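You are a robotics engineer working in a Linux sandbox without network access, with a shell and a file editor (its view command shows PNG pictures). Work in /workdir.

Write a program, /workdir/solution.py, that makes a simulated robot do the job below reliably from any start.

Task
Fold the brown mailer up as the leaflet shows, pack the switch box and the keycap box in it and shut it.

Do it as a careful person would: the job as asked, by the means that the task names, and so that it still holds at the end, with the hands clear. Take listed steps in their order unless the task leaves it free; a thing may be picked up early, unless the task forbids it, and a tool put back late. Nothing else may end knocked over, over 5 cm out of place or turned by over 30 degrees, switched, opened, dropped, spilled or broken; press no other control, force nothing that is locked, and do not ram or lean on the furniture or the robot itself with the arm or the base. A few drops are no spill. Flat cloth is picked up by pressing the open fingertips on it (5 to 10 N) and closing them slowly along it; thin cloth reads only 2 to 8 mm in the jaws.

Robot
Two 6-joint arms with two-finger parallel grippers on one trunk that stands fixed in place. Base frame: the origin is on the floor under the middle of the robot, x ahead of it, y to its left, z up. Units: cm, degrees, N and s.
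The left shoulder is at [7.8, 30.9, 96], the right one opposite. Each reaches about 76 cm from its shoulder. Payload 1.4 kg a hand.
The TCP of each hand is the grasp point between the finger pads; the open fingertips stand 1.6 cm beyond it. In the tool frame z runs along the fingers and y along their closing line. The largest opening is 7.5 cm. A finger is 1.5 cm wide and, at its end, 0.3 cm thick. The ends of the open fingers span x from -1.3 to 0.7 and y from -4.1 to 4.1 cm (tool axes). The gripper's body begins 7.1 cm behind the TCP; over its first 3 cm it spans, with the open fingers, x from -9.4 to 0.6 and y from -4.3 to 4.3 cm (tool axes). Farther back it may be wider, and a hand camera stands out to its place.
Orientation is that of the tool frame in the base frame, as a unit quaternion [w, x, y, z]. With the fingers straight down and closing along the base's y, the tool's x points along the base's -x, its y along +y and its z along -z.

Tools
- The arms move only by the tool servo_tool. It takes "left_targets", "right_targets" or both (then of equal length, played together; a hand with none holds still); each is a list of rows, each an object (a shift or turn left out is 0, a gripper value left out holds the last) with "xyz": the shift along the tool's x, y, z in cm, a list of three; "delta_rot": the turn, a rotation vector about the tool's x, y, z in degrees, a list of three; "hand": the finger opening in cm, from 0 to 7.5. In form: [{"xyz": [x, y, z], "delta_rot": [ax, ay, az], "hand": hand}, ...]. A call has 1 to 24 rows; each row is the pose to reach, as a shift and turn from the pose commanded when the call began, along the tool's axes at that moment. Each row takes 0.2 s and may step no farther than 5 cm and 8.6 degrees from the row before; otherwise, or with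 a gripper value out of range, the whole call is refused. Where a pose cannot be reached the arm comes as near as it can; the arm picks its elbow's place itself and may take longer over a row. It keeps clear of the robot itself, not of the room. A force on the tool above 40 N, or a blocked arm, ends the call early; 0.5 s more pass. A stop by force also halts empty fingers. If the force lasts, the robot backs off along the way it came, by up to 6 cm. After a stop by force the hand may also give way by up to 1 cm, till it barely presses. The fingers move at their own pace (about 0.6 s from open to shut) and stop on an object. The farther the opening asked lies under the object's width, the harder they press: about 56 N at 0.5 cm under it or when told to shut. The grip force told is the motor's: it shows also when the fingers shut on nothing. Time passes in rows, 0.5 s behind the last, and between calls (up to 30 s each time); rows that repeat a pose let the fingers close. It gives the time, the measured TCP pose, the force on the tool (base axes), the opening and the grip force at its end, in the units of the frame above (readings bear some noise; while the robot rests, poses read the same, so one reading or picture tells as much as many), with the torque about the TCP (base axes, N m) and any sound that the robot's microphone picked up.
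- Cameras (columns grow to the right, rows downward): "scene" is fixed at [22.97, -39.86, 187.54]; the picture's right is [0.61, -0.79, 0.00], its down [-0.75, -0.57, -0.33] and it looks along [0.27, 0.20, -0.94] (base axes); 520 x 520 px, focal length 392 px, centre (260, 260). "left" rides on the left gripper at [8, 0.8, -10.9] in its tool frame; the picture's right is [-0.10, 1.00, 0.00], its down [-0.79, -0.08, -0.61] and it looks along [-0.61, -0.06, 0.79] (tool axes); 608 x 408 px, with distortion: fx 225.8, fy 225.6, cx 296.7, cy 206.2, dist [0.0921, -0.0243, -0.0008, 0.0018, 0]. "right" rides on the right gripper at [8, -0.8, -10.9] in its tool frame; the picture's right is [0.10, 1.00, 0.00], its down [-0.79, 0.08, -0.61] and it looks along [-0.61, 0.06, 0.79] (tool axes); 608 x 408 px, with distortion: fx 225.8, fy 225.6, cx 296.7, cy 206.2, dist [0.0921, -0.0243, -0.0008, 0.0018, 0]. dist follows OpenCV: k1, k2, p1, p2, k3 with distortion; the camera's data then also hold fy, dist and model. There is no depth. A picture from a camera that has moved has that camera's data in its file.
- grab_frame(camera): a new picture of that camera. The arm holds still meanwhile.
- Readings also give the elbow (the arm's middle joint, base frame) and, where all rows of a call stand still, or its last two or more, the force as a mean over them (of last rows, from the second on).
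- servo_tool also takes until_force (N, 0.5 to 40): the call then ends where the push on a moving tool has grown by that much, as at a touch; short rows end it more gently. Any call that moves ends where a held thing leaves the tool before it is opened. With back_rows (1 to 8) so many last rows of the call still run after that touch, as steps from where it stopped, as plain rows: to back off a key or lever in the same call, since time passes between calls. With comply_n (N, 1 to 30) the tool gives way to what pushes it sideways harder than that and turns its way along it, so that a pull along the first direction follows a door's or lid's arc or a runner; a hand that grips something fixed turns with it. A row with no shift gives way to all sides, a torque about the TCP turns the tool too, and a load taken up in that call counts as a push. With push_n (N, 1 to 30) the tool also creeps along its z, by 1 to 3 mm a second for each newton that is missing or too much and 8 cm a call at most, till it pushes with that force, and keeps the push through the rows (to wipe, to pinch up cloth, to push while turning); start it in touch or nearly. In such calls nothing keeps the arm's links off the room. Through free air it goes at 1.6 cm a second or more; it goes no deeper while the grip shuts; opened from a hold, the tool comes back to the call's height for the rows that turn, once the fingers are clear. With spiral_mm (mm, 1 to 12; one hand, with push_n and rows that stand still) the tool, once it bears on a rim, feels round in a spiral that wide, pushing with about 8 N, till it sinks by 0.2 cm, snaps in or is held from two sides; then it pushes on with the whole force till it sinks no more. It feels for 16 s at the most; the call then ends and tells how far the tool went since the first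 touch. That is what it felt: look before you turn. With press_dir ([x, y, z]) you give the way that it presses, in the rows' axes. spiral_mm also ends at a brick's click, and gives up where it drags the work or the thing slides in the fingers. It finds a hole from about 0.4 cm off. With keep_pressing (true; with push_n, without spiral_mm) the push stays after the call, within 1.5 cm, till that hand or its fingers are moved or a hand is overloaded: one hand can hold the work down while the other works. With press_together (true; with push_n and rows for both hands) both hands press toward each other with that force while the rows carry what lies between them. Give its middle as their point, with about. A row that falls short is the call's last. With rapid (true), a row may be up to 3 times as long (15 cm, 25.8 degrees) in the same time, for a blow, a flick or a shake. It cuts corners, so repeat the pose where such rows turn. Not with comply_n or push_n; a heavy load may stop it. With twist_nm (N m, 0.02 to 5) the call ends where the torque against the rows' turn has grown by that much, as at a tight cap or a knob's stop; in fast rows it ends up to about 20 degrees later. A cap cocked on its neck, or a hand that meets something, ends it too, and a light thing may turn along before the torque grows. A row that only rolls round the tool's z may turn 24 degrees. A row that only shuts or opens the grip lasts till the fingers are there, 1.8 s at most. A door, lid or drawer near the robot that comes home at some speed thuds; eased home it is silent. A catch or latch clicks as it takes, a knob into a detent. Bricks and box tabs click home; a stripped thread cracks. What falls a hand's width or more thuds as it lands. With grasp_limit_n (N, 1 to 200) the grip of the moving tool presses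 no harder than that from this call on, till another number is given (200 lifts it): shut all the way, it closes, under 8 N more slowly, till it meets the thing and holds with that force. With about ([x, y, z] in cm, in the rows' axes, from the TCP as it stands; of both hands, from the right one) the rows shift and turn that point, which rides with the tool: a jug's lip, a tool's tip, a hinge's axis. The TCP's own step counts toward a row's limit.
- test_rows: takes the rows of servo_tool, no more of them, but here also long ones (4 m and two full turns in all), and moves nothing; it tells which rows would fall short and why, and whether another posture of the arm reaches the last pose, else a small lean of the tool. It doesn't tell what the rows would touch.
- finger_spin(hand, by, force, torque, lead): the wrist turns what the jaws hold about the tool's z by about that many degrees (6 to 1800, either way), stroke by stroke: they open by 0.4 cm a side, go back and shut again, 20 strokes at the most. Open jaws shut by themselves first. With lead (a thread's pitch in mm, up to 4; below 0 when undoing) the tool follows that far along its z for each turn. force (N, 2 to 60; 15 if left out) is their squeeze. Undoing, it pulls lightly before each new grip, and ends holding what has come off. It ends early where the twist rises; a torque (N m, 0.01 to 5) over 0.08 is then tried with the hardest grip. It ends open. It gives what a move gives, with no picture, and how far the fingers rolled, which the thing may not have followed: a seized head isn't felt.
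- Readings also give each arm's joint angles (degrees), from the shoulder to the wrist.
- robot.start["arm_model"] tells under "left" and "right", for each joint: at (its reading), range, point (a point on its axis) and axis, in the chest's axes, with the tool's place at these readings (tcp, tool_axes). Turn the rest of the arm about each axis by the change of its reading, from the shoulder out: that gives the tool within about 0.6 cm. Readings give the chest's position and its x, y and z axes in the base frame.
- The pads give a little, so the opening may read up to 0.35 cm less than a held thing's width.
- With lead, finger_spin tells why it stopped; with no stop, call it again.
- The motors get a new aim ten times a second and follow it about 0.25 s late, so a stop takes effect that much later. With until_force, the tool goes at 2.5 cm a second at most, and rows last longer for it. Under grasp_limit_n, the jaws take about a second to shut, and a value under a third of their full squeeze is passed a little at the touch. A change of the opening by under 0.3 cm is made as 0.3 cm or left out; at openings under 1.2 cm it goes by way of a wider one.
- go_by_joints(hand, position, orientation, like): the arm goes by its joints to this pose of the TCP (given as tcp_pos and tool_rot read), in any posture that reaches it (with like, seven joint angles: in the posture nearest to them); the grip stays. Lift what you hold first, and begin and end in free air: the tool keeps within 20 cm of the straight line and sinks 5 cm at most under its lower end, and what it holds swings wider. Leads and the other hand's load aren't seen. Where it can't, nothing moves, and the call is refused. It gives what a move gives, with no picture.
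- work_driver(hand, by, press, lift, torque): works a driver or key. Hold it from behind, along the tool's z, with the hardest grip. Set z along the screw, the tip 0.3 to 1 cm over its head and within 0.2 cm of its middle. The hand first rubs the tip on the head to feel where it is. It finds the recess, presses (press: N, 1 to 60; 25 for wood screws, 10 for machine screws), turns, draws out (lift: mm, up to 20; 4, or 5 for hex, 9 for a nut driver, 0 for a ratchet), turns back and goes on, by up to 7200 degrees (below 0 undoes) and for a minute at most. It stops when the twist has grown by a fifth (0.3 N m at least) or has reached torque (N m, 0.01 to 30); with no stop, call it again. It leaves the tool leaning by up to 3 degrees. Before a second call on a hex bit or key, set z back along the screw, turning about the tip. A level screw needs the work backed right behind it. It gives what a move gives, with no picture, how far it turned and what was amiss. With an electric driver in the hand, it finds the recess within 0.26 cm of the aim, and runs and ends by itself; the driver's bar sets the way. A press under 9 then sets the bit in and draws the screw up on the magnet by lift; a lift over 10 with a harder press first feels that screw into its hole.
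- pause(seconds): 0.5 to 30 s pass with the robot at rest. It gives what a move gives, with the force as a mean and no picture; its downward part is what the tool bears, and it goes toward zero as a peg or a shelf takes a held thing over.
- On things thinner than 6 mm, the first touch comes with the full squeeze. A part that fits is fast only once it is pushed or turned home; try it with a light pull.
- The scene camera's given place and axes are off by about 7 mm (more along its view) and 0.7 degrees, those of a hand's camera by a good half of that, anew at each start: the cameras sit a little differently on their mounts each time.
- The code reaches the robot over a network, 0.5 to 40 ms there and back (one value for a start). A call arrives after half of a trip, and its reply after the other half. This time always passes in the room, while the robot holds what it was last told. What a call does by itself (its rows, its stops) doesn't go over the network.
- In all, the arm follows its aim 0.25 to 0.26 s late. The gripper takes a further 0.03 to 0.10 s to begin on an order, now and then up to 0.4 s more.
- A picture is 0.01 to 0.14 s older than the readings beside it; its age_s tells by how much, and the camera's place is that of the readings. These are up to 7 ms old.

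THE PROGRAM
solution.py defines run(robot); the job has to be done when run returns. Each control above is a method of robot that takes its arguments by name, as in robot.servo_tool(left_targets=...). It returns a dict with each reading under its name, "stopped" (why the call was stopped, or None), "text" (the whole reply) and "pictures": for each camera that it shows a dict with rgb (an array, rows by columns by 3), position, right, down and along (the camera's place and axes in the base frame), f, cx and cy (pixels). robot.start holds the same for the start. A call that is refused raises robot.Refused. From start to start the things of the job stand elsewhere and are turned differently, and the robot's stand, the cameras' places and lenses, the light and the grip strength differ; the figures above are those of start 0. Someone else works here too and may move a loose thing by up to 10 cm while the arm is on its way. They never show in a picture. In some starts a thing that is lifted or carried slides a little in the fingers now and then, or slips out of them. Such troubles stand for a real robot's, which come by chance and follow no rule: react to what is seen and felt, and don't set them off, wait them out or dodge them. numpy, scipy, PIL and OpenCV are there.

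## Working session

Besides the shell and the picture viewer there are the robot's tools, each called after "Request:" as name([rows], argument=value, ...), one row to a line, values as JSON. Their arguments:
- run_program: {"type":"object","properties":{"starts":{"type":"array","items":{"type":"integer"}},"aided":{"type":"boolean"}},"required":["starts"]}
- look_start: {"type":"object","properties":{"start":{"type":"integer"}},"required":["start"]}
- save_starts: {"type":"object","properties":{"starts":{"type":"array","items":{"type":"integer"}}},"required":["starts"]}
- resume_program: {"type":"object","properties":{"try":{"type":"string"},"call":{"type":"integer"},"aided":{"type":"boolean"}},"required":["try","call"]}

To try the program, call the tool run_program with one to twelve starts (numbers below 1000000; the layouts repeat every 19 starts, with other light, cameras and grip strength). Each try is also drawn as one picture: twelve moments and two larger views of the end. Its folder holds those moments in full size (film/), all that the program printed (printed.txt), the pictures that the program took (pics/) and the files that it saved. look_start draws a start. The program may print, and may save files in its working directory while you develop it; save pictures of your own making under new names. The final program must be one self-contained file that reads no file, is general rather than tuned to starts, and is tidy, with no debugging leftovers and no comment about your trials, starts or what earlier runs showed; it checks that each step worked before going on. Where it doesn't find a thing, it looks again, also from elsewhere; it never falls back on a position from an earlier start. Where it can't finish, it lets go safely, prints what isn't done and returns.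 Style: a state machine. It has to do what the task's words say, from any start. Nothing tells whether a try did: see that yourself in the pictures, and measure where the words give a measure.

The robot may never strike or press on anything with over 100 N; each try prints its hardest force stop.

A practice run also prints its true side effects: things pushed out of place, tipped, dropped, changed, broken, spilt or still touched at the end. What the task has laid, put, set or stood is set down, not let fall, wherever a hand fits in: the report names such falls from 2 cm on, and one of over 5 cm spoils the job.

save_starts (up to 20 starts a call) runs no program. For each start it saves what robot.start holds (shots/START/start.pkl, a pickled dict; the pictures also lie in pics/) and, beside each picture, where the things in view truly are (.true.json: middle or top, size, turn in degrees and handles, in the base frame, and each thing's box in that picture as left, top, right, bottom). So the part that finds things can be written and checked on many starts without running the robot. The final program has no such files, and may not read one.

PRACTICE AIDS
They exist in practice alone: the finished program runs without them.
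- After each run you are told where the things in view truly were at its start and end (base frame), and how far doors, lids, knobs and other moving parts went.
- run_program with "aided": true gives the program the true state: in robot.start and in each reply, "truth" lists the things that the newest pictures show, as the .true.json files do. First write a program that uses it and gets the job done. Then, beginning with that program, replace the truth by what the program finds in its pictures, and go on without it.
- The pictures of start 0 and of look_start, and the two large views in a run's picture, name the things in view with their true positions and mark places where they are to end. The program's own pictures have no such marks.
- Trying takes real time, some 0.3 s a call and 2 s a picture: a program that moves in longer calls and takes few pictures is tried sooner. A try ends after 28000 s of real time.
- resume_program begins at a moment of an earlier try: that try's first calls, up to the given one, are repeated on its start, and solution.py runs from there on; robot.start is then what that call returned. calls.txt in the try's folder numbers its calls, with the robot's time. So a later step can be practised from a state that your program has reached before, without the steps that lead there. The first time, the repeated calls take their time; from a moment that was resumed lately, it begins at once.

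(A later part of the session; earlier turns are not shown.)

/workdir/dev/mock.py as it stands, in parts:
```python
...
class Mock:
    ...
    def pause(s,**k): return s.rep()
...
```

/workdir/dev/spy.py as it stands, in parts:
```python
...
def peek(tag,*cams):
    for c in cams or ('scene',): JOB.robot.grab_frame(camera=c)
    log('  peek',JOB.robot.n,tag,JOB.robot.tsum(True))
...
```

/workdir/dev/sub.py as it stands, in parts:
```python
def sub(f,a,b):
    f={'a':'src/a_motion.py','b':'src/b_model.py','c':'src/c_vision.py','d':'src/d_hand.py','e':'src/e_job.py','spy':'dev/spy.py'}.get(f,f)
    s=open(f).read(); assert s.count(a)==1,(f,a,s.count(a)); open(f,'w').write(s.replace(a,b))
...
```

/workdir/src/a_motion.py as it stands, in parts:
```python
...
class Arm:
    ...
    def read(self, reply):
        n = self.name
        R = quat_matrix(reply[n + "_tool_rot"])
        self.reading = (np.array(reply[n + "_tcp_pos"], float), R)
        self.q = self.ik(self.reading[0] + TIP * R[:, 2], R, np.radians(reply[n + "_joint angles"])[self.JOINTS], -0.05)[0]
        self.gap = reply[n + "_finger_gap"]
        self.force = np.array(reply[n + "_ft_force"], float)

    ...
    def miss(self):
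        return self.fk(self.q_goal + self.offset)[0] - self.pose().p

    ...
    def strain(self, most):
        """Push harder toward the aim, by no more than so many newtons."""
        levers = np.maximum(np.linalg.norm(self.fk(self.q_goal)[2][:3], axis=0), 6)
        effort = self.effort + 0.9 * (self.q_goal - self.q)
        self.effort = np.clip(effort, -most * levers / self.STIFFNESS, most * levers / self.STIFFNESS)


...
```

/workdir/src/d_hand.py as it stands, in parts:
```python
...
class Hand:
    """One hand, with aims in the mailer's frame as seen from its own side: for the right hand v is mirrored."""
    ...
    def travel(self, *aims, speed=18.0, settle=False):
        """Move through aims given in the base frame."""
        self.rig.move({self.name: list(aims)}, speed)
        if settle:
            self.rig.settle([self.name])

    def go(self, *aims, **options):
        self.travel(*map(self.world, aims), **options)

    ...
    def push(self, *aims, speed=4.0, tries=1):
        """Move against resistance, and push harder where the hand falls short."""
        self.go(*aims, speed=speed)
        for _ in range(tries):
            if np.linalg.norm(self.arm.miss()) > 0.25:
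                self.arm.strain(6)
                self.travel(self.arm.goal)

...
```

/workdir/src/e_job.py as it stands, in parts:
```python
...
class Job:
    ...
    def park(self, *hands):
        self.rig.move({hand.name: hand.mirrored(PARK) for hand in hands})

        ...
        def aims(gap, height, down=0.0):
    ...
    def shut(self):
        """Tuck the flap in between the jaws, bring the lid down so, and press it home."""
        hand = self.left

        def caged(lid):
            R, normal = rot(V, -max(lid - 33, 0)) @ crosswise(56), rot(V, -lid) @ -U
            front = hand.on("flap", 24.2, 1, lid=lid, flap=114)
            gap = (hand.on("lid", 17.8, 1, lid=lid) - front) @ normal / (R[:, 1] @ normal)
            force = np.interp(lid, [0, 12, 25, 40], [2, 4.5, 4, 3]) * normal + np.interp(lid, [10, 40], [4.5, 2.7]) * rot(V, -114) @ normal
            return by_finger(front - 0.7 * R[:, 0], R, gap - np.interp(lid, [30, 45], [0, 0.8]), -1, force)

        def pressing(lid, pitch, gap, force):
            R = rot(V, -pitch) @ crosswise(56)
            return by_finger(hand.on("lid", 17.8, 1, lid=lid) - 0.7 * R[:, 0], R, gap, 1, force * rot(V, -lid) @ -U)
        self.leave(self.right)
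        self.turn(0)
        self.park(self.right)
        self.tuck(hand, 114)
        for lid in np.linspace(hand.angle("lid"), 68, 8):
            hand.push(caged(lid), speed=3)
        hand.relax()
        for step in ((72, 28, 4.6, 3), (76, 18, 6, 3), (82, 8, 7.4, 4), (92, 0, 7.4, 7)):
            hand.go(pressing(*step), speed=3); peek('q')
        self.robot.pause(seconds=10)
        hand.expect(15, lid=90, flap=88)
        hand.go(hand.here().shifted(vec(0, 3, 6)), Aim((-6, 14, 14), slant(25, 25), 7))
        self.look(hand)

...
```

```bash
cd /workdir; cat src/c_vision.py
```

```text
# ---------------------------------------------------------------- pictures

FINGER = np.array([(x, y, -h) for h, far, thick in ((-0.3, -0.9, 0.4), (2.5, -2.9, 0.9), (5.2, -5.6, 1.9), (7, -9.6, 2.7), (8, -9.6, 2.7))
                   for x in (far, 0.9) for y in (-0.2, thick)])
HAND_BLOCKS = [np.array([(x, y, z) for x in xs for y in ys for z in zs], float) for xs, ys, zs in (
    ((-9.8, 1.0), (-4.9, 4.9), (-10.8, -7.6)), ((-8.5, -0.5), (-4, 4), (-25, -10.5)), ((0, 9.8), (-2.2, 2.2), (-14.5, -11)))]
WIDE = (30, 25, 20, 14, 10, 7, 5, 4, 3)       # how far edges are sought, in pixels, round by round
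CELLS = np.dstack([*np.meshgrid(np.arange(100.0), np.arange(-60, 61.0), indexing="ij"), np.full((100, 121), TABLE)])


def climb(score, x, steps, halvings):
    """A local best of score, by steps along each axis that halve when none gains."""
    x, best = np.array(x, float), score(x)
    for scale in 0.5 ** np.arange(halvings + 1):
        for _ in range(12):
            value, k = max((score(x + d), k) for k, d in enumerate(scale * np.vstack([steps, -steps])))
            if value <= best:
                break
            best, x = value, x + scale * np.vstack([steps, -steps])[k]
    return best, x


class View:
    """A hand camera's picture, undistorted and turned into colour maps, with the camera's pose."""

    def __init__(self, eye, picture, arms):
        self.eye, self.f, self.centre = eye, picture["f"], vec(picture["cx"], picture["cy"])
        self.q = eye.joints(picture)
        self.R, self.t, _ = eye.pose(self.q)
        lens = np.array([[self.f, 0, self.centre[0]], [0, picture.get("fy", self.f), self.centre[1]], [0, 0, 1]])
        plain = lens.copy()
        plain[1, 1] = self.f
        self.shape = picture["rgb"].shape[:2]
        warp = cv2.initUndistortRectifyMap(lens, np.array(picture.get("dist", np.zeros(5)), float), None, plain,
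                                           self.shape[::-1], cv2.CV_32FC1)
        rgb = cv2.remap(np.float32(picture["rgb"]), *warp, cv2.INTER_LINEAR, borderMode=cv2.BORDER_REPLICATE)
        known = (warp[0] > 1) & (warp[0] < self.shape[1] - 2) & (warp[1] > 1) & (warp[1] < self.shape[0] - 2)
        self.open = known = known & ~self.robot_mask(arms)
        log = np.log(cv2.GaussianBlur(rgb, (0, 0), 0.8) + 6)
        tint = np.dstack([log[..., 0] - log[..., 1], log[..., 1] - log[..., 2]])
        self.light = log[..., 1] - np.percentile(log[known, 1], 75)
        if eye.grey is None:
            eye.grey = self.table_tint(tint, known)
        self.red, self.yellow = np.float32(tint - eye.grey).transpose(2, 0, 1)
        self.brown = 1.7 * self.red + 2.56 * self.yellow             # 0 on the table, 1 on the card
        other = np.abs(0.83 * self.red - 0.55 * self.yellow) > 0.11 + 0.04 * np.abs(self.brown)
        self.known = known & ((self.light > -0.9) | (self.brown > 0.6) | other)
        self.card = np.float32(np.where(other | (self.brown > 3), 0, np.clip(self.brown, 0, 1)))
        self.table = (np.abs(self.brown) < 0.4) & ~other & (self.light > -0.6)
        self.layers = np.dstack([self.card, self.light, self.known]).astype(np.float32)
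        self.votes = np.clip(4 * self.card - 2.4, -1, 1) * self.known
        rows, columns = np.indices(self.shape)
        ground = self.on_plane(np.dstack([columns, rows]), TABLE)
        self.votes[(ground[..., 0] < 33) & (self.votes > 0)] = 0         # the wooden floor is as brown as the card
        self.votes = np.float32(self.votes[::2, ::2])

    def project(self, points):
        c = (points - self.t) @ self.R
        return self.centre + self.f * c[..., :2] / np.maximum(c[..., 2:], np.maximum(0.5, 0.1 * np.abs(c[..., :2]).max(-1, keepdims=True)))

    def on_plane(self, pixels, z):
        """Where the pixels' rays meet a level plane; rays that don't, end far off."""
        rays = np.concatenate([(pixels - self.centre) / self.f, np.ones_like(pixels[..., :1])], -1) @ self.R.T
        return self.t + rays * (z - self.t[2]) / np.minimum(rays[..., 2:], -0.01)

    def sample(self, image, points):
        """The image at the points (an array of rows); 0 outside it."""
        pixels = np.float32(self.project(points))
        return cv2.remap(np.float32(image), pixels[..., 0], pixels[..., 1], cv2.INTER_LINEAR)

    def hull(self, points, mask=None):
        mask = np.zeros(self.shape, np.uint8) if mask is None else mask
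        if ((points - self.t) @ self.R[:, 2]).max() > 1:
            cv2.fillConvexPoly(mask, cv2.convexHull(np.int32(np.round(8 * self.project(points)))), 1, shift=3)
        return mask

    def robot_mask(self, arms):
        mask = np.zeros(self.shape, np.uint8)
        for arm in arms.values():
            own = arm is self.eye.arm
            tip = arm.pose()
            for part in [(FINGER + (0, arm.gap / 2, 0)) * (1, s, 1) for s in (1, -1)] + HAND_BLOCKS[:1 if own else 3]:
                self.hull(part @ tip.R.T + tip.p, mask)
        return cv2.dilate(mask, np.ones((7, 7), np.uint8)) > 0

    def table_tint(self, tint, known):
        """The colour of the bare table, taken as the greyest third of what lies around the work."""
        grid = np.dstack(np.meshgrid(np.arange(34, 72.0), np.arange(-24, 36.0), [TABLE]))
        tints = self.sample(tint, grid)[self.sample(known & (self.light > -0.6), grid) > 0.99]
        order = np.argsort(tints.sum(1))
        return np.median(tints[order[len(order) // 10:len(order) // 3]], 0)

    def coloured(self, colour):
        if colour == "yellow":
            return self.open & (self.yellow > 0.65) & (self.red < 0.35 * self.yellow) & (self.red > -0.1)
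        return self.open & (self.yellow < -0.16) & (self.red > 0.04)

    def overlap(self, polygons):
        """How much more card than other things the polygons cover."""
        mask = np.zeros(self.votes.shape, np.uint8)
        for polygon in polygons:
            cv2.fillPoly(mask, [np.int32(4 * self.project(polygon))], 1, shift=3)
        return cv2.mean(self.votes, mask)[0] * cv2.countNonZero(mask)


class Eye:
    """A hand's camera and how it truly sits on the hand."""

    def __init__(self, arm, picture):
        self.arm, self.grey, self.error = arm, None, np.zeros(6)
        p, R, _ = arm.fk(arm.q)
        self.mount = R.T @ self.axes(picture), R.T @ (picture["position"] - p)

    @staticmethod
    def axes(picture):
        return square(np.column_stack([picture["right"], picture["down"], picture["along"]]))

    def joints(self, picture):
        R = self.axes(picture) @ self.mount[0].T
        return self.arm.ik(picture["position"] - R @ self.mount[1], R, self.arm.q, -0.05)[0]

    def pose(self, q):
        """The camera's axes and place, and how they change with the joints' offsets and the mount's error."""
        p, R, J = self.arm.fk(q + self.arm.offset)
        t = p + R @ (self.mount[1] + self.error[:3])
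        J[:3] += np.cross(J[3:].T, t - p).T
        return R @ exp_rot(self.error[3:]) @ self.mount[0], t, np.hstack([J, np.kron(np.eye(2), R)])


def first_hit(R, t, eye, points):
    """How far the rays from the eye through the points go till they meet a panel."""
    origin = np.einsum("kji,kj->ki", R, eye - t)
    rays = points - eye
    rays = (rays / np.linalg.norm(rays, axis=1, keepdims=True)) @ R
    depth = -origin[:, 2:] / np.where(np.abs(rays[..., 2]) < 1e-6, 1e-6, rays[..., 2])
    hit = panel_at(origin[:, None, :2] + depth[..., None] * rays[..., :2]) == np.arange(len(R))[:, None]
    return np.where(hit & (depth > 0), depth, np.inf).min(0)


class Edges:
    """The mailer's edges as a view should show them, matched with the edges that it does show."""

    def __init__(self, mailer, view, reach):
        R, t = mailer.placed()
        facing = np.sign(np.einsum("ki,ki->k", R[:, :, 2], view.t - t))
        points = np.einsum("nij,nj->ni", R[RIM_PANEL], np.c_[RIM, MID * facing[RIM_PANEL]]) + t[RIM_PANEL]
        outward = np.einsum("nij,nj->ni", R[RIM_PANEL, :, :2], RIM_NORMAL)
        along = np.cross(R[RIM_PANEL, :, 2], outward)
        distance = np.linalg.norm(points - view.t, axis=1)
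        ray = (points - view.t) / distance[:, None]
        side = np.cross(along, ray)
        length = np.linalg.norm(side, axis=1) + 1e-6
        side *= (np.sign(np.einsum("ni,ni->n", side, outward)) / length)[:, None]
        bend = np.abs([90] + list(mailer.fold.values()) + [90])[RIM_CREASE]
        keep = (view.sample(view.known, points[None])[0] > 0) & (bend > 20)
        keep &= first_hit(R, t, view.t, points) > distance - np.where(RIM_CREASE < 0, 0.05, 0.3)
        self.weight = np.minimum(1, 0.5 * length * view.f / distance / 4)[keep]
        self.points, self.side, self.distance, self.panel = points[keep], side[keep], distance[keep], RIM_PANEL[keep]
        self.outline = np.isinf(first_hit(R, t, view.t, self.points + 0.5 * self.side))
        bulge = MID * (1.4 * side - facing[RIM_PANEL, None] * R[RIM_PANEL, :, 2])           # of a crease seen against the background
        self.points = self.points + bulge[keep] * (self.outline & (RIM_CREASE[keep] >= 0))[:, None]
        dark_cut = ((RIM_CREASE < 0) & (np.einsum("ni,ni->n", outward, ray) < -0.25))[keep]
        self.offset, self.strength, self.clear = np.zeros((3, len(self.points)))
        if keep.any():
            self.match(view, reach, dark_cut)

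    def match(self, view, reach, dark_cut):
        """Find the best step in the picture across each edge, within reach pixels."""
        steps = np.arange(-int(reach) - 3, int(reach) + 4.0)
        layers = view.sample(view.layers, self.points[:, None] + steps[:, None] * (self.side * self.distance[:, None] / view.f)[:, None])
        card, light, known = layers.transpose(2, 0, 1)
        known = (known[:, :-4] > 0.9) & (known[:, 4:] > 0.9)
        fade, drop = card[:, :-4] - card[:, 4:], light[:, :-4] - light[:, 4:]
        sharp = light[:, 1:-3] - light[:, 3:-1]
        inner = np.where(dark_cut[:, None], sharp, np.abs(sharp)) * 5 * np.minimum(card[:, :-4], card[:, 4:])
        rim = np.maximum(1.6 * fade + 0.3 * np.minimum(np.abs(drop), 1) * (fade > 0.15), dark_cut[:, None] * 2.5 * sharp * card[:, :-4])
        response = np.where(self.outline[:, None], rim, inner) * known
        steps = steps[2:-2]
        k = 1 + (np.tanh(response) * np.exp(-0.5 * (steps / reach) ** 2))[:, 1:-1].argmax(1)
        a, b, c = (response[np.arange(len(k)), k + i] for i in (-1, 0, 1))
        self.offset = steps[k] + np.clip(0.5 * (a - c) / np.minimum(a - 2 * b + c, -1e-3), -1, 1)
        self.strength, self.clear = np.clip(b, 0, 1), known[:, len(steps) // 2]

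    def score(self):
        return self.weight @ (self.strength - 0.35 * self.clear)


class Sight:
    """Finds the mailer and the boxes in the hands' pictures."""

    SPREAD = np.r_[np.radians([1, 1.2, 1.5, 2.5, 2.5, 2.5]), [0.4] * 3, np.radians([0.45] * 3)]    # of a calibration
    SWAY = np.r_[[0.12] * 3, np.radians([0.35] * 3)]                                             # of a camera's pose after it

    def __init__(self, rig):
        self.rig = rig
        self.eyes = {h: Eye(rig.arms[h], rig.robot.start["pictures"][h]) for h in HANDS}

    def view(self, hand):
        return View(self.eyes[hand], self.rig.robot.grab_frame(camera=hand)["pictures"][hand], self.rig.arms)

    def search(self, mailer, views, xs, ys, yaws):
        """The poses at which the mailer's outline covers the most card, the best first, from a grid of guesses."""
        trial = Mailer(0, 0, 0)
        trial.fold = mailer.fold
        shape = trial.polygons()

        def score(pose):
            R, t = rot(UP, pose[2]), vec(*pose[:2], 0)
            polygons = [p @ R.T + t for p in shape]
            return sum(view.overlap(polygons) for view in views)
        seeds = [max(((x, y, yaw) for x in xs for y in ys), key=score) for yaw in yaws]
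        found = sorted((climb(score, seed, np.diag([2.0, 2.0, 8.0]), 2) for seed in seeds), key=lambda f: -f[0])
        poses = []
        for _, pose in found:
            if all(np.abs(wrap(pose - other) / (2, 2, 8)).max() > 1 for other in poses):
                poses.append(pose)
        return poses

    def fit(self, mailer, views, slack, loose, reaches, sway=1.0, learn=False):
        """Draw the mailer's edges onto those seen, moving its pose, its loose creases and the cameras.

        slack is how far the pose may be off, and loose the same for creases; with learn the hands are calibrated too.
        Gives the share of the outline that was found.
        """
        creases, eyes = list(loose), list(self.eyes.values())
        own, size = 3 + len(creases), 3 + len(creases) + 6 * len(views) + 24 * learn
        spread = np.r_[slack, list(loose.values())]
        state = lambda: np.r_[mailer.pose, [mailer.fold[c] for c in creases]]
        prior = state()
        carried = np.array([[c in lineage(name) for c in creases] for name in NAMES], float).reshape(len(NAMES), -1)
        for reach in reaches:
            H, g = np.zeros((size, size)), np.zeros(size)

            def add(columns, J, error, weight):
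                H[np.ix_(columns, columns)] += J.T @ (J * weight[:, None])
                g[columns] += J.T @ (weight * error)
            add(np.arange(own), np.eye(own), prior - state(), spread ** -2.0)
            R, t = mailer.placed()
            found = seen = 0
            for i, view in enumerate(views):
                e, columns = Edges(mailer, view, reach), own + 6 * i + np.arange(6)
                pull = e.side * (view.f / e.distance)[:, None]
                J = [pull[:, 0], pull[:, 1], np.radians(np.cross(e.points - t[0], pull)[:, 2])]
                for j, crease in enumerate(creases):
                    k, (_, pivot, away, _) = NAMES.index(crease), PANELS[crease]
                    J.append(np.radians(np.cross(e.points - t[k] - R[k, :, :2] @ pivot, pull) @ R[k, :, :2] @ (away[1], -away[0]))
                             * carried[e.panel, j])
                J = np.column_stack(J + [-pull, -np.cross(e.points - view.t, pull)])
                weight = e.weight * (e.strength > 0.3) * e.strength * np.where(e.outline, 1, 0.5)
                weight /= (1 + (e.offset / (0.6 * reach)) ** 2) ** 2 * (4 + (0.4 * view.f / e.distance) ** 2)
                add(np.r_[np.arange(own), columns], J, e.offset, weight)
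                found += e.weight @ (e.outline * (e.strength > 0.4) * (np.abs(e.offset) < 1 + 0.25 * view.f / e.distance))
                seen += e.weight @ (e.outline * e.clear)
                axes, place, change = view.eye.pose(view.q)
                J = np.eye(6)
                if learn:
                    J, columns = np.hstack([J, -change]), np.r_[columns, size - 24 + 12 * eyes.index(view.eye) + np.arange(12)]
                add(columns, J, np.r_[place - view.t, log_rot(axes @ view.R.T)], (sway * self.SWAY) ** -2.0)
            if learn:
                add(np.arange(size - 24, size), np.eye(24), -np.concatenate([np.r_[eye.arm.offset, eye.error] for eye in eyes]),
                    np.tile(self.SPREAD, 2) ** -2.0)
            step = np.linalg.solve(H, g)
            mailer.pose = mailer.pose + step[:3]
            for crease, change in zip(creases, step[3:]):
                mailer.fold[crease] += change
            for view, twist in zip(views, step[own:].reshape(-1, 6)):
                view.t, view.R = view.t + twist[:3], exp_rot(twist[3:]) @ view.R
            if learn:
                for eye, change in zip(eyes, step[-24:].reshape(2, 12)):
                    eye.arm.offset, eye.error = eye.arm.offset + change[:6], eye.error + change[6:]
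        self.doubt = dict(zip(["x", "y", "yaw"] + creases, np.sqrt(np.diag(np.linalg.inv(H)))))
        return found / (seen + 10)

    def track(self, mailer, views, slack):
        """Follow the mailer from what is known of it; gives the share of its outline that was found."""
        for view in views:
            view.R, view.t, _ = view.eye.pose(view.q)
        self.fit(mailer, views, slack, {c: min(s, 8) for c, s in mailer.doubt.items()}, (16, 12, 8, 6))
        for crease in [c for c in CREASES if mailer.doubt.get(c, 0) > 8]:
            self.scan(mailer, views, crease)
        return self.fit(mailer, views, slack, {c: min(s, 8) for c, s in mailer.doubt.items()}, (8, 6, 4, 3, 3))

    def scan(self, mailer, views, crease):
        """Try a crease at the angles that it may have, and keep the one that the pictures bear out."""
        guess, spread = mailer.fold[crease], mailer.doubt[crease]

        def score(angle):
            mailer.fold[crease] = angle
            return sum(Edges(mailer, view, 4).score() for view in views) - ((angle - guess) / spread) ** 2
        mailer.fold[crease] = max(guess + np.arange(-2.5 * spread, 2.5 * spread + 1, 4), key=score)

    def find_box(self, box, views):
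        """The box's pose from the patch of its colour that fits its shape best, or None."""
        found = [(0.72, None)]
        for view in views:
            patches = cv2.morphologyEx(np.uint8(view.coloured(box.colour)), cv2.MORPH_OPEN, np.ones((2, 2), np.uint8))
            count, labels = cv2.connectedComponents(cv2.dilate(patches, np.ones((7, 7), np.uint8)))
            for k in range(1, count):
                pixels = np.argwhere((labels == k) & (patches > 0))[:, ::-1]
                middle = view.on_plane(pixels.mean(0), box.base + box.HEIGHT / 2)
                if len(pixels) < 60 or not (22 < middle[0] < 78 and abs(middle[1]) < 58):
                    continue
                patch = cv2.fillConvexPoly(np.zeros(view.shape, np.uint8), cv2.convexHull(np.int32(pixels)), 1)
                shown = np.uint8(view.open)

                def score(pose):
                    shape = view.hull(box.corners(pose))
                    union = cv2.countNonZero((shape | patch) & shown) + 0.15 * cv2.countNonZero(shape & ~shown)
                    return cv2.countNonZero(shape & patch & shown) / union
                seed = max((vec(*middle[:2], yaw) for yaw in range(0, 180, 20)), key=score)
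                found.append(climb(score, seed, np.diag([1.0, 1.0, 10.0]), 3))
        return max(found, key=lambda f: f[0])[1]

    def bare_table(self, views):
        """A map of the cells where the pictures show the table top."""
        votes = sum(view.sample(view.open * (view.table - 0.6 * ~view.table), CELLS) for view in views)
        return votes > 0.3
```

```bash
cd /workdir; cat dev/spy.py dev/mk dev/lg dev/tr dev/sub.py tmp/x.py; ls runs | tail -8; ls runs/086_start14 | head -50
```

```text
import pickle,io,traceback,copy,time,sys
LOG=open('log.txt','w')
def log(*a): print(*a,file=LOG,flush=True)
np.set_printoptions(suppress=True,linewidth=200,precision=1)
TN={'front wall':'front','back wall':'back','lid':'lid','tuck flap':'flap'}
for _s,_t in (('left','+'),('right','-')):
    TN.update({f'{_s} outer wall':'outer'+_t,f'{_s} wall top':'top'+_t,f'{_s} inner wall':'inner'+_t,f'{_s} front ear':'front_ear'+_t,f'{_s} back ear':'back_ear'+_t,f'{_s} lid wing':'wing'+_t})
AB={'front':'F','back':'B','lid':'L','flap':'T'}
for _t in '+-': AB.update({'outer'+_t:'o'+_t,'top'+_t:'t'+_t,'inner'+_t:'i'+_t,'front_ear'+_t:'fe'+_t,'back_ear'+_t:'be'+_t,'wing'+_t:'w'+_t})
def fm(v): return ','.join('%.1f'%x for x in v)
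class Spy:
    def __init__(s,r,n=0):
        s.r=r; s.n=n; s.start=r.start; s.Refused=r.Refused; s.T={}; s.note(r.start); s.shown={}; s.pics=[]; s.trace=open('trace.txt','w')
    def note(s,r):
        for t in r.get('truth') or []: s.T[t['name']]=t
        if r.get('truth'): s.fresh={t['name'] for t in r['truth']}
    def folds(s): return {TN[n[13:]]:t['now'] for n,t in s.T.items() if n[13:] in TN and n in s.fresh}
    def pose(s):
        t=s.T['brown mailer']; return vec(*t['centre'][:2],wrap(t['yaw']+90))
    def tsum(s,full=False):
        t=s.T.get('brown mailer')
        if not t: return ''
        o=f"M{t['centre'][0]},{t['centre'][1]},{wrap(t['yaw']+90):.0f}"+(f" t{t['tilt']}" if t['tilt'] else '')
        for k,v in sorted(s.folds().items()):
            if abs(v-s.shown.get(k,0))>1.6 or full and abs(v)>1.6 and k[:3] not in('top',): o+=f" {AB[k]}={v:.0f}"; s.shown[k]=v
        return o
    def __getattr__(s,k):
        f=getattr(s.r,k)
        def g(**a):
            s.n+=1; r=f(**a); s.note(r)
            if k=='grab_frame': s.pics.append((s.n,a['camera']))
            odd=[l[:150] for l in r['text'].split('\n') if not l.startswith(('left_','right_','time_s','chest','left joints allow','right joints allow','stops so far','taken','grasp limit','The grip')) and l]
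            if odd: log('  call',s.n,odd)
            fr=sys._getframe(1); nm=[]
            while fr:
                if isinstance(fr.f_locals.get('self'),Job) and fr.f_code.co_name in Job.__dict__ and fr.f_code.co_name not in('step','run'): nm.append(f'{fr.f_code.co_name}:{fr.f_lineno}')
                fr=fr.f_back
            o=''
            if k=='servo_tool':
                for h in JOB.hands:
                    if h.name+'_targets' in a:
                        arm=copy.copy(h.arm); arm.read(r); p=h.local(arm.pose()).p
                        o+=f" {h.name[0]}({fm(p)}) e({fm(p-h.here().p)}) g{arm.gap:.2f}"
            print(s.n,nm[0] if nm else '',k[:4] if k!='servo_tool' else '',o,s.tsum(),file=s.trace,flush=True)
            if k=='pause' and PEEK: peek('pause')
            return r
        return g
PEEK=0
_correct=Arm.correct
def correct(a):
    log('  corr',a.name[0],JOB.robot.n,'e',' '.join('%.2f'%x for x in np.degrees(a.q_goal-a.q)),'lead',fm(a.lead)); _correct(a)
if 0: Arm.correct=correct
def peek(tag,*cams):
    for c in cams or ('scene',): JOB.robot.grab_frame(camera=c)
    log('  peek',JOB.robot.n,tag,JOB.robot.tsum(True))
CLS=dict(Job=Job,Rig=Rig,Arm=Arm,Aim=Aim,Hand=Hand,Sight=Sight,Eye=Eye,View=View,Mailer=Mailer,Box=Box)
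def dumps(o):
    b=io.BytesIO(); p=pickle.Pickler(b); p.persistent_id=lambda x: 'robot' if isinstance(x,Spy) else x.__name__ if isinstance(x,type) and x.__name__ in CLS else None
    p.dump(o); return b.getvalue()
def loads(b,robot=None):
    u=pickle.Unpickler(io.BytesIO(b)); u.persistent_load=lambda k: robot if k=='robot' else CLS[k]; return u.load()
_track=Sight.track
def track(S,m,views,slack):
    spy=JOB.robot; rec=dumps(dict(m=m,slack=slack,eyes=S.eyes,pics=spy.pics[-len(views):],pose=spy.T and spy.pose()+getattr(S,"OFF",0),fold=spy.folds(),state=JOB.state)); t0=time.time()
    q=_track(S,m,views,slack); o=f"  look {spy.n} {''.join(v.eye.arm.name[0] for v in views)} q{q:.2f}"
    if spy.T:
        open(f'look{spy.n:03d}.pk','wb').write(rec)
        d=m.pose-spy.pose()-getattr(S,'OFF',0); d[2]=wrap(d[2]); bad=np.abs(d/(.8,.8,3)).max()>1; o+=f" d{fm(d)}"+'!'*int(bad)
        if bad and CHEAT: m.pose=spy.pose()+getattr(S,'OFF',0)
        for c,v in spy.folds().items():
            e=m.fold[c]-v
            if abs(e)>5: o+=f" {AB[c]}{m.fold[c]:.0f}/{v:.0f}"+'!'*int(abs(e)>9)
            if abs(e)>9 and CHEAT: m.fold[c]=v; m.doubt.setdefault(c,5)
        if CHEAT: m.doubt={c:min(s,5) for c,s in m.doubt.items()}; q=max(q,.9)
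    else: o+=' '+fm(m.pose)+''.join(f' {AB[c]}{m.fold[c]:.0f}' for c in m.doubt if m.doubt[c]>2)
    log(o); return q
Sight.track=track
_find=Sight.find_box
def find(S,box,views):
    p=_find(S,box,views); t=JOB.robot.T.get(box.name)
    log('  box',JOB.robot.n,box.name[:3],None if p is None else fm(p) if not t else 'd'+fm([*(p[:2]-t['centre'][:2]),(p[2]-t['yaw']+90)%180-90])); return p
Sight.find_box=find
_fit=Sight.fit
def fit(S,m,views,*a,**k):
    q=_fit(S,m,views,*a,**k)
    if k.get('learn'):
        if JOB.robot.T: S.OFF=m.pose-JOB.robot.pose(); S.OFF[2]=wrap(S.OFF[2]); log('  off',fm(S.OFF))
        log('  calib',len(views),'q%.2f'%q,'pose',fm(m.pose),'sway',fm(10*np.percentile([np.linalg.norm(v.eye.pose(v.q)[1]-v.t) for v in views],[50,100])),'mm',fm(np.percentile([np.degrees(np.linalg.norm(log_rot(v.eye.pose(v.q)[0]@v.R.T))) for v in views],[50,100])),'deg')
        log('   ',*[fm(np.degrees(e.arm.offset))+' mount '+fm(e.error[:3]*10) for e in S.eyes.values()])
    elif k.get('sway',1)>5 and q<.75: log('  weak',JOB.robot.n,round(q,2))
    return q
Sight.fit=fit
_step=Job.step
def step(J):
    spy=J.robot; log('==',*J.state,'call',spy.n,'t%.0f'%J.rig.reply['time_s'],spy.tsum(True))
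    if J.state[0]!='calibrate': open(f'st{spy.n:03d}.st','wb').write(dumps((J,spy.n,spy.T)))
    if J.state[0]==UNTIL: J.state=None; return
    _step(J)
Job.step=step
def run(robot):
    global JOB
    spy=Spy(robot)
    if STATE:
        JOB,spy.n,T=loads(STATE,spy); spy.T={**T,**spy.T}; JOB.rig.reply=robot.start; [h.__dict__.setdefault('holding',False) for h in JOB.hands]
    else: JOB=Job(spy)
    try: globals().get('XP',Job.run)(JOB); log('END',spy.n,spy.tsum(True),*[f"{b.name[:3]} {fm(spy.T[b.name]['centre'])}" for b in JOB.boxes if b.name in spy.T])
    except Exception as e:
        log('FAIL',spy.n,type(e).__name__,str(e)[:150],[f'{f.name}:{f.lineno}' for f in traceback.extract_tb(e.__traceback__)[4:]],spy.tsum(True))
        for c in ('left','right','scene'): robot.grab_frame(camera=c)
#!/bin/bash
# mk CHEAT UNTIL [statefile] [experiment]
cd /workdir; cat src/[a-z]_*.py dev/spy.py $4 > solution.py
python3 - "$@" >> solution.py <<'P'
import sys
a=sys.argv[1:]+['']*3
print('CHEAT=',int(a[0] or 0)); print('UNTIL=',repr(a[1])); print('STATE=',open(a[2],'rb').read() if a[2] else None)
P
python3 -m py_compile solution.py
#!/bin/bash
# lg N : logs of the last N runs
cd /workdir; for R in $(ls -d runs/* | tail -${1:-1}); do echo "#### $R"; grep -E "${2:-.}" $R/log.txt | cut -c1-260 | tr '\n' '|' | sed 's/|==/\n==/g; s/|FAIL/\nFAIL/; s/|END/\nEND/; s/|  */| /g'; echo; done
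#!/bin/bash
# tr [regex to drop] : compact trace of the last run
cd /workdir; R=$(ls -d runs/* | tail -1); cut -c1-150 $R/trace.txt | grep -v -E "go_b|grab +M[-0-9.,]+$|${1:-xxxx}"
def sub(f,a,b):
    f={'a':'src/a_motion.py','b':'src/b_model.py','c':'src/c_vision.py','d':'src/d_hand.py','e':'src/e_job.py','spy':'dev/spy.py'}.get(f,f)
    s=open(f).read(); assert s.count(a)==1,(f,a,s.count(a)); open(f,'w').write(s.replace(a,b))
def redef(f,name,new):
    """replace method `name` (4-space indent) by new text"""
    import re
    f={'a':'src/a_motion.py','b':'src/b_model.py','c':'src/c_vision.py','d':'src/d_hand.py','e':'src/e_job.py'}.get(f,f)
    s=open(f).read(); m=list(re.finditer(r'(    @staticmethod\n)?    def '+name+r'\(.*?\n(?=\n?(    def |    @|    # --|\n\S|\n\n|\Z))',s,re.S)); assert len(m)==1,(name,len(m))
    m=m[0]; open(f,'w').write(s[:m.start()]+new.strip('\n')+'\n'+s[m.end():])
def XP(J):
    p=Hand.push
    def push(h,*a,**k): p(h,*a,**k); peek('p')
    Hand.push=push
    J.shut(); peek('end','left','scene'); J.park(J.left); J.robot.pause(seconds=30); peek('late')
081_start14
082_start14
083_start14
084_start14
085_start14
086_start14
087_start14
088_start14
calls.txt
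film
film.png
log.txt
look385.pk
look398.pk
look401.pk
look410.pk
look426.pk
look431.pk
look436.pk
look445.pk
look465.pk
look470.pk
look522.pk
pics
printed.txt
solution.py
st382.st
st398.st
st407.st
st426.st
st442.st
st465.st
trace.txt
```

```bash
cd /workdir; cat runs/086_start14/log.txt | tail -45 | cut -c1-200; awk '$1>=465' runs/086_start14/trace.txt | grep -v "grab" | cut -c1-130; cat runs/088_start14/log.txt | tail -12 | cut -c1-250
```

```text
== set_flap call 382 t622 M47.6,-0.1,0 B=90 be+=90 T=51 F=90 fe+=90 i+=100 o+=90 t+=79 t-=80
  look 385 r q0.88 d-0.2,0.4,-3.0
  look 398 r q0.79 d-0.1,0.4,-2.0
== bend_wing 1 call 398 t649 M47.7,-0.1,0 B=90 be+=90 T=76 F=90 fe+=90 i+=100 o+=90
  look 401 r q0.92 d-0.1,0.1,-0.3
== squash_wing 1 call 407 t671 M47.7,-0.1,1 B=90 T=76 F=90 i+=100 o+=90 o-=90 w-=59
  look 410 r q0.94 d-0.1,0.0,-1.0 w+5/-0
  look 426 r q0.90 d-0.2,0.1,-0.0
== bend_wing 0 call 426 t695 M47.4,0.0,0 B=90 T=76 F=90 i+=100 o+=90 o-=90 w-=101
  look 431 r q0.95 d-0.0,0.1,-0.2
  look 436 l q0.96 d-0.2,-0.0,-0.4
== squash_wing 0 call 442 t735 M47.5,0.3,0 B=90 F=90 fe-=90 i+=100 i-=100 o+=90 o-=90 w+=58 w-=100
  look 445 l q0.94 d0.1,0.3,-0.9
  look 465 l q0.96 d-0.2,0.1,-1.1
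== shut call 465 t762 M47.6,0.1,0 B=90 T=76 F=90 fe-=90 i-=100 o+=90 o-=90 w+=101 w-=100
  look 470 l q0.93 d0.2,-0.2,-1.0
  peek 477 p M47.2,0.0,-1 B=90 T=79 F=90 i+=100 i-=100 L=2 o+=90 o-=90 w+=101 w-=100
  peek 479 p M47.2,0.0,-1 B=90 T=87 F=90 i+=100 i-=100 L=3 o+=90 o-=90 w+=101 w-=100
  peek 481 p M47.2,0.0,-1 B=90 T=101 F=90 i+=100 i-=100 L=3 o+=90 o-=90 w+=101 w-=100
  peek 484 p M47.5,-0.1,-2 B=90 T=116 F=90 i+=100 i-=100 L=3 o+=90 o-=90 w+=101 w-=100
  peek 487 p M48.3,0.0,-3 B=91 T=113 F=90 i+=100 i-=100 L=8 o+=90 o-=90 w+=101 w-=100
  peek 489 p M48.1,0.1,-3 B=91 T=108 F=90 i+=100 i-=100 L=14 o+=90 o-=90 w+=101 w-=100
  peek 492 p M48.0,0.1,-3 B=91 T=108 F=90 fe-=90 i+=100 i-=100 L=23 o+=90 o-=90 w+=101 w-=100
  peek 495 p M47.9,0.1,-3 B=91 T=106 F=90 fe-=89 i+=100 i-=100 L=28 o+=90 o-=90 w+=101 w-=100
  peek 498 p M47.9,0.1,-3 B=91 T=106 F=90 fe-=89 i+=100 i-=100 L=40 o+=90 o-=90 w+=101 w-=100
  peek 501 p M47.9,0.1,-3 B=91 T=107 F=90 fe-=89 i+=100 i-=100 L=53 o+=90 o-=90 w+=101 w-=100
  peek 504 p M48.0,0.1,-3 B=91 T=107 F=90 fe-=89 i+=100 i-=100 L=62 o+=90 o-=90 w+=101 w-=100
  peek 507 p M48.1,0.1,-3 B=91 T=105 F=90 fe-=89 i+=100 i-=100 L=70 o+=90 o-=90 w+=101 w-=100
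  peek 511 p M47.8,0.0,-3 B=91 T=105 F=90 fe-=89 i+=100 i-=100 L=66 o+=90 o-=90 w+=101 w-=100
  peek 515 p M47.6,0.0,-3 B=91 T=97 F=90 fe-=89 i+=100 i-=100 L=82 o+=90 o-=90 w+=101 w-=100
  peek 519 p M47.6,0.0,-3 B=91 T=88 F=89 fe-=89 i+=100 i-=100 L=91 o+=90 o-=90 w+=101 w-=100
  look 522 l q0.94 d0.1,-0.1,0.1
  peek 524 end M47.6,0.0,-3 B=91 T=88 F=89 fe+=89 fe-=89 i+=100 i-=100 L=91 o+=90 o-=90 w+=101 w-=100
END 525 M47.6,0.0,-3 F=89 fe+=89 fe-=89 i+=100 i-=100 o+=90 o-=90 w+=101 w-=100 swi 47.8,0.3,75.1 key 47.7,-0.3,76.8
466 leave:897   r(-9.4,8.6,10.9) e(-0.0,-0.1,-0.0) g3.17 M47.2,0.0,-1
467 park:889   r(-12.4,35.4,22.0) e(0.0,-0.0,-0.0) g7.49 M47.2,0.0,-1
468 approach:881   l(4.4,7.4,22.1) e(0.2,-0.2,0.4) g5.02 M47.2,0.0,-1
469 approach:882 go_b  M47.2,0.0,-1
471 tuck:1503   l(4.0,0.7,19.7) e(0.0,0.0,-0.3) g5.02 M47.2,0.0,-1
472 tuck:1503   l(4.3,0.5,20.2) e(0.3,-0.1,0.2) g5.02 M47.2,0.0,-1
473 tuck:1503   l(3.8,0.7,20.1) e(-0.2,0.1,0.1) g5.02 M47.2,0.0,-1
474 tuck:1503   l(4.1,0.6,20.2) e(0.1,0.0,0.2) g5.02 M47.2,0.0,-1
475 tuck:1505   l(3.9,0.6,17.3) e(-0.1,-0.0,-0.2) g5.02 M47.2,0.0,-1 L=2
476 tuck:1505   l(3.9,0.6,17.1) e(-0.1,0.0,-0.4) g5.02 M47.2,0.0,-1 T=79
478 tuck:1505   l(3.9,0.6,16.6) e(0.0,0.0,-0.1) g5.02 M47.2,0.0,-1 T=87
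480 tuck:1505   l(3.8,0.7,15.7) e(-0.1,0.1,-0.2) g5.02 M47.2,0.0,-1 T=101
482 tuck:1505   l(4.1,0.9,14.8) e(-0.1,0.3,-0.3) g5.02 M47.2,0.0,-1 T=116
483 tuck:1505   l(4.3,0.7,14.9) e(0.2,0.1,-0.2) g5.02 M47.5,-0.1,-2
485 shut:1537   l(3.4,0.6,14.9) e(-0.2,-0.0,-0.4) g3.05 M48.3,0.0,-3 T=113 L=8
486 shut:1537   l(3.4,0.7,14.9) e(-0.2,0.1,-0.4) g3.05 M48.3,0.0,-3
488 shut:1537   l(2.1,0.6,14.6) e(-0.1,0.0,-0.0) g3.05 M48.1,0.1,-3 T=108 L=14
490 shut:1537   l(1.4,0.7,14.3) e(0.4,0.1,0.5) g3.36 M48.1,0.1,-3 T=105 L=18
491 shut:1537   l(0.8,0.6,13.9) e(-0.2,0.0,0.1) g3.12 M48.0,0.1,-3 T=108 L=23
493 shut:1537   l(0.4,0.6,13.4) e(0.3,0.0,0.7) g3.55 M47.9,0.1,-3 T=105 L=26
494 shut:1537   l(0.2,0.6,13.1) e(0.1,0.0,0.4) g3.53 M47.9,0.1,-3 L=28
496 shut:1537   l(-0.9,0.6,12.0) e(-0.0,-0.0,0.3) g3.55 M47.9,0.1,-3 L=39
497 shut:1537   l(-0.9,0.6,11.8) e(-0.1,-0.0,0.2) g3.55 M47.9,0.1,-3
499 shut:1537   l(-1.9,0.5,10.4) e(-0.2,-0.1,-0.2) g3.55 M47.9,0.1,-3 L=52
500 shut:1537   l(-2.0,0.6,10.3) e(-0.2,-0.0,-0.3) g3.55 M47.9,0.1,-3
502 shut:1537   l(-2.6,0.6,9.0) e(-0.2,-0.0,-0.3) g3.55 M48.0,0.1,-3 L=62
503 shut:1537   l(-2.5,0.7,9.1) e(-0.1,0.1,-0.3) g3.53 M48.0,0.1,-3
505 shut:1537   l(-2.9,0.7,7.8) e(-0.0,0.1,-0.2) g3.53 M48.1,0.1,-3 L=70
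506 shut:1537   l(-2.9,0.7,7.8) e(-0.1,0.1,-0.2) g3.53 M48.1,0.1,-3 T=105
508 shut:1539   l(-3.6,0.6,8.3) e(0.4,-0.0,0.4) g5.54 M47.8,0.0,-3 L=65
509 shut:1539   l(-3.6,0.6,8.3) e(0.3,-0.0,0.4) g5.54 M47.8,0.0,-3
510 shut:1539   l(-3.7,0.5,8.3) e(0.3,-0.1,0.4) g5.54 M47.8,0.0,-3
512 shut:1539   l(-5.6,0.6,6.8) e(-0.4,0.0,-0.6) g7.44 M47.6,0.0,-3 T=97 L=82
513 shut:1539   l(-5.7,0.7,6.9) e(-0.6,0.1,-0.5) g7.44 M47.6,0.0,-3
514 shut:1539   l(-5.6,0.8,7.0) e(-0.4,0.2,-0.4) g7.44 M47.6,0.0,-3
516 shut:1539   l(-5.3,1.0,6.2) e(0.0,0.4,-0.5) g7.44 M47.6,0.0,-3 T=88 L=91
517 shut:1539   l(-5.5,0.8,6.3) e(-0.2,0.2,-0.4) g7.44 M47.6,0.0,-3
518 shut:1539   l(-5.5,0.8,6.3) e(-0.2,0.2,-0.3) g7.44 M47.6,0.0,-3
520 shut:1540 paus  M47.6,0.0,-3
521 shut:1543   l(-5.9,14.0,14.1) e(0.1,-0.0,0.1) g7.03 M47.6,0.0,-3
525 park:889   l(-15.0,34.4,22.0) e(-0.0,0.0,-0.0) g7.49 r(-11.4,35.6,22.2) e(0.2,0.0,0.2) g7.49 M47.6,0.0,-3
  look 470 l q0.92 d0.2,-0.1,-0.8
  peek 477 p M47.3,0.0,-1 B=90 be+=90 T=78 F=90 fe+=90 i+=100 i-=100 L=2 w+=101 w-=100
  peek 479 p M47.3,0.0,-1 B=90 be+=90 T=87 F=90 fe+=90 i+=100 i-=100 L=3 w+=101 w-=100
  peek 481 p M47.3,0.0,-1 B=90 be+=90 T=98 F=90 fe+=90 i+=100 i-=100 L=3 w+=101 w-=100
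  peek 483 p M47.3,0.0,-1 B=90 be+=90 T=114 F=90 fe+=90 i+=100 i-=100 L=3 w+=101 w-=100
  peek 486 p M47.3,0.0,-1 B=90 be+=90 T=116 F=90 fe+=90 i+=100 i-=100 L=4 w+=101 w-=100
  peek 489 p M47.3,0.1,-1 B=91 be+=90 T=114 F=90 fe+=90 i+=100 i-=100 L=8 w+=101 w-=100
  peek 492 p M47.3,0.1,-1 B=91 be+=90 T=116 F=90 fe+=90 i+=100 i-=100 L=14 w+=101 w-=100
  peek 495 p M47.3,0.1,-1 B=91 be+=90 T=116 F=90 fe+=90 i+=100 i-=100 L=20 w+=101 w-=100
  call 496 ['stopped in row 2 (left hand): the held thing left the tool; the commanded pose is now the measured one']
FAIL 496 Slipped stopped in row 2 (left hand): the held thing left the tool; the commanded pose is now the measured one ['push:790', 'go:778', 'travel:773', 'move:210', 'send:227'] M47.4,-0.2,-1 B=91 be+=90 T=113 F=90 fe+=90 i+=100 i-=100 L=27 w+=101
```

View /workdir/runs/086_start14/film.png

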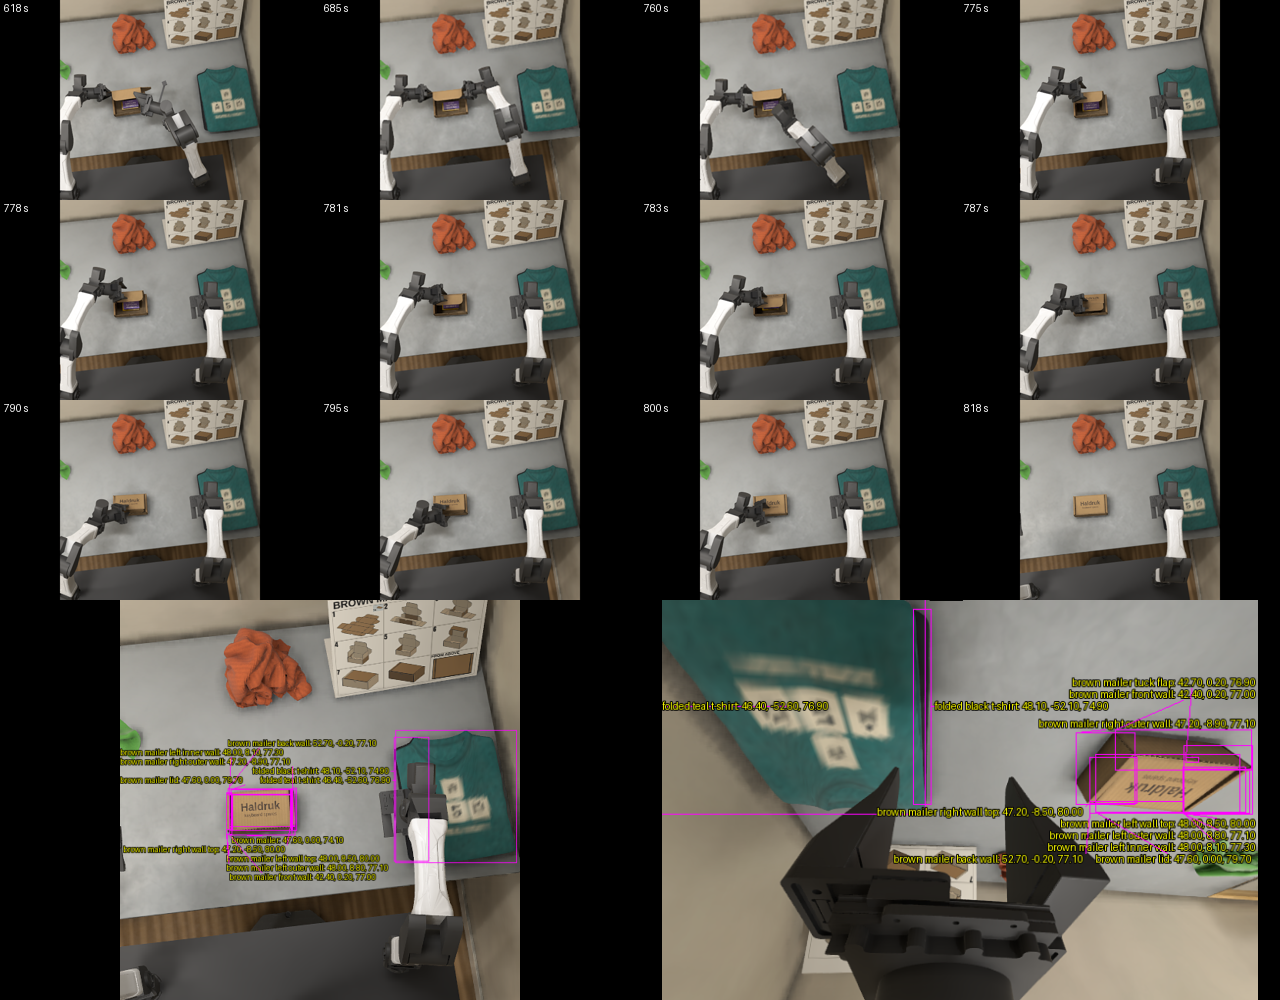

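```bash
cd /workdir; cat > tmp/ed.py <<'E'
exec(open('dev/sub.py').read())
sub('d','''        self.go(*aims, speed=speed)
        for _ in range(tries):
            if np.linalg.norm(self.arm.miss()) > 0.25:
                self.arm.strain(6)
                self.travel(self.arm.goal)''','''        self.knead(*aims, speed=speed)
        for _ in range(tries):
            if np.linalg.norm(self.arm.miss()) > 0.25:
                self.arm.strain(6)
                self.knead(aims[-1])''')
sub('e',"hand.go(pressing(*step), speed=3); peek('q')","hand.knead(pressing(*step), speed=3)")
E
python3 tmp/ed.py
cat > tmp/x.py <<'E'
def XP(J):
    k=Hand.knead
    def knead(h,*a,**kw): k(h,*a,**kw); peek('p')
    Hand.knead=knead
    J.shut(); peek('end','left','scene'); J.park(J.left); J.robot.pause(seconds=30); peek('late')
E
dev/mk 1 "" runs/086_start14/st465.st tmp/x.py
```

```text
(no output)
```

Request:
resume_program(try="086_start14", call=465, aided=true)

```text
start 14: the program ran to its end; ended at 847 s after 69 calls; force stops 0; side effects: none; picture: runs/089_start14/film.png
truly, at the start (base frame, cm): brown mailer middle [36.1, 0.4, 74.1], turned -77.0 degrees; switch box middle [42.2, 24.4, 74.8], turned -14.0 degrees; brown mailer inside top [36.5, 0.5, 74.3], turned -77.0 degrees; keycap box middle [35.9, -25.5, 74.8], turned -23.0 degrees; brown mailer right front ear middle [30.9, -11.9, 74.1], turned to -0.0 degrees (shut 90.0, open 0.0); brown mailer left inner wall middle [31.9, 18.0, 74.1], turned to -0.0 degrees (shut 90.0, open 0.0); brown mailer left wall top middle [32.6, 15.0, 74.1], turned to -0.0 degrees (shut 90.0, open 0.0); brown mailer left outer wall middle [33.4, 11.8, 74.1], turned to -0.0 degrees (shut 90.0, open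 0.0); brown mailer right outer wall middle [38.8, -11.0, 74.1], turned to -0.0 degrees (shut 90.0, open 0.0); brown mailer left back ear middle [41.3, 12.7, 74.1], turned to 0.0 degrees (shut 90.0, open 0.0); brown mailer right wall top middle [39.6, -14.2, 74.1], turned to -0.0 degrees (shut 90.0, open 0.0); brown mailer right inner wall middle [40.3, -17.2, 74.1], turned to -0.0 degrees (shut 90.0, open 0.0); brown mailer front wall middle [28.3, -1.5, 74.1], turned to 0.0 degrees (shut 90.0, open 0.0); brown mailer left front ear middle [25.9, 9.0, 74.1], turned to -0.0 degrees (shut 90.0, open 0.0); brown mailer left lid wing middle [49.3, 13.7, 74.1], turned to 0.0 degrees (shut 90.0, open 0.0); brown mailer right back ear middle [46.3, -8.2, 74.1], turned to 0.0 degrees (shut 90.0, open 0.0)
truly, at the end (base frame, cm): brown mailer middle [48.6, 0.3, 74.1], turned -92.0 degrees; switch box middle [48.5, 0.6, 75.1], turned -92.0 degrees; brown mailer inside top [49.0, 0.3, 74.3], turned -92.0 degrees; keycap box middle [48.7, 0.0, 76.8], turned 89.0 degrees; folded teal t-shirt middle [46.4, -52.6, 76.9], turned -89.0 degrees; folded black t-shirt middle [48.1, -52.1, 74.9], turned -91.0 degrees; cleaning caddy middle [43.3, 52.8, 75.2], turned -90.0 degrees; brown mailer right wall top middle [48.3, -8.2, 80.0], turned to 79.4 degrees (shut 90.0, open 0.0); brown mailer right lid wing middle [48.1, -7.0, 81.3], turned to 100.3 degrees (shut 90.0, open 0.0); brown mailer left wall top middle [48.9, 8.9, 80.0], turned to 78.7 degrees (shut 90.0, open 0.0); brown mailer left lid wing middle [48.7, 7.7, 81.3], turned to 100.5 degrees (shut 90.0, open 0.0); brown mailer left front ear middle [46.1, 8.9, 76.9], turned to 89.5 degrees (shut 90.0, open 0.0); brown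 mailer right outer wall middle [48.3, -8.5, 77.1], turned to 89.6 degrees (shut 90.0, open 0.0); brown mailer left outer wall middle [48.9, 9.2, 77.1], turned to 89.6 degrees (shut 90.0, open 0.0); brown mailer right inner wall middle [48.4, -7.8, 77.3], turned to 99.8 degrees (shut 90.0, open 0.0); brown mailer left inner wall middle [48.9, 8.5, 77.3], turned to 100.5 degrees (shut 90.0, open 0.0)
truly, parts that move: brown mailer right front ear turns from 90 (shut) to 0 (open) degrees: -0 at the start, -0 to 89.5 on the way, 89.5 at the end; brown mailer left inner wall turns from 90 (shut) to 0 (open) degrees: -0 at the start, -0 to 100.5 on the way, 100.5 at the end; brown mailer left wall top turns from 90 (shut) to 0 (open) degrees: -0 at the start, -0 to 78.7 on the way, 78.7 at the end; brown mailer left outer wall turns from 90 (shut) to 0 (open) degrees: -0 at the start, -0 to 89.6 on the way, 89.6 at the end; brown mailer right outer wall turns from 90 (shut) to 0 (open) degrees: -0 at the start, -0 to 90 on the way, 89.6 at the end; brown mailer left back ear turns from 90 (shut) to 0 (open) degrees: 0 at the start, 0 to 0 on the way, 0 at the end; brown mailer right wall top turns from 90 (shut) to 0 (open) degrees: -0 at the start, -0 to 80 on the way, 79.4 at the end; brown mailer right inner wall turns from 90 (shut) to 0 (open) degrees: -0 at the start, -0 to 100.4 on the way, 99.8 at the end
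```

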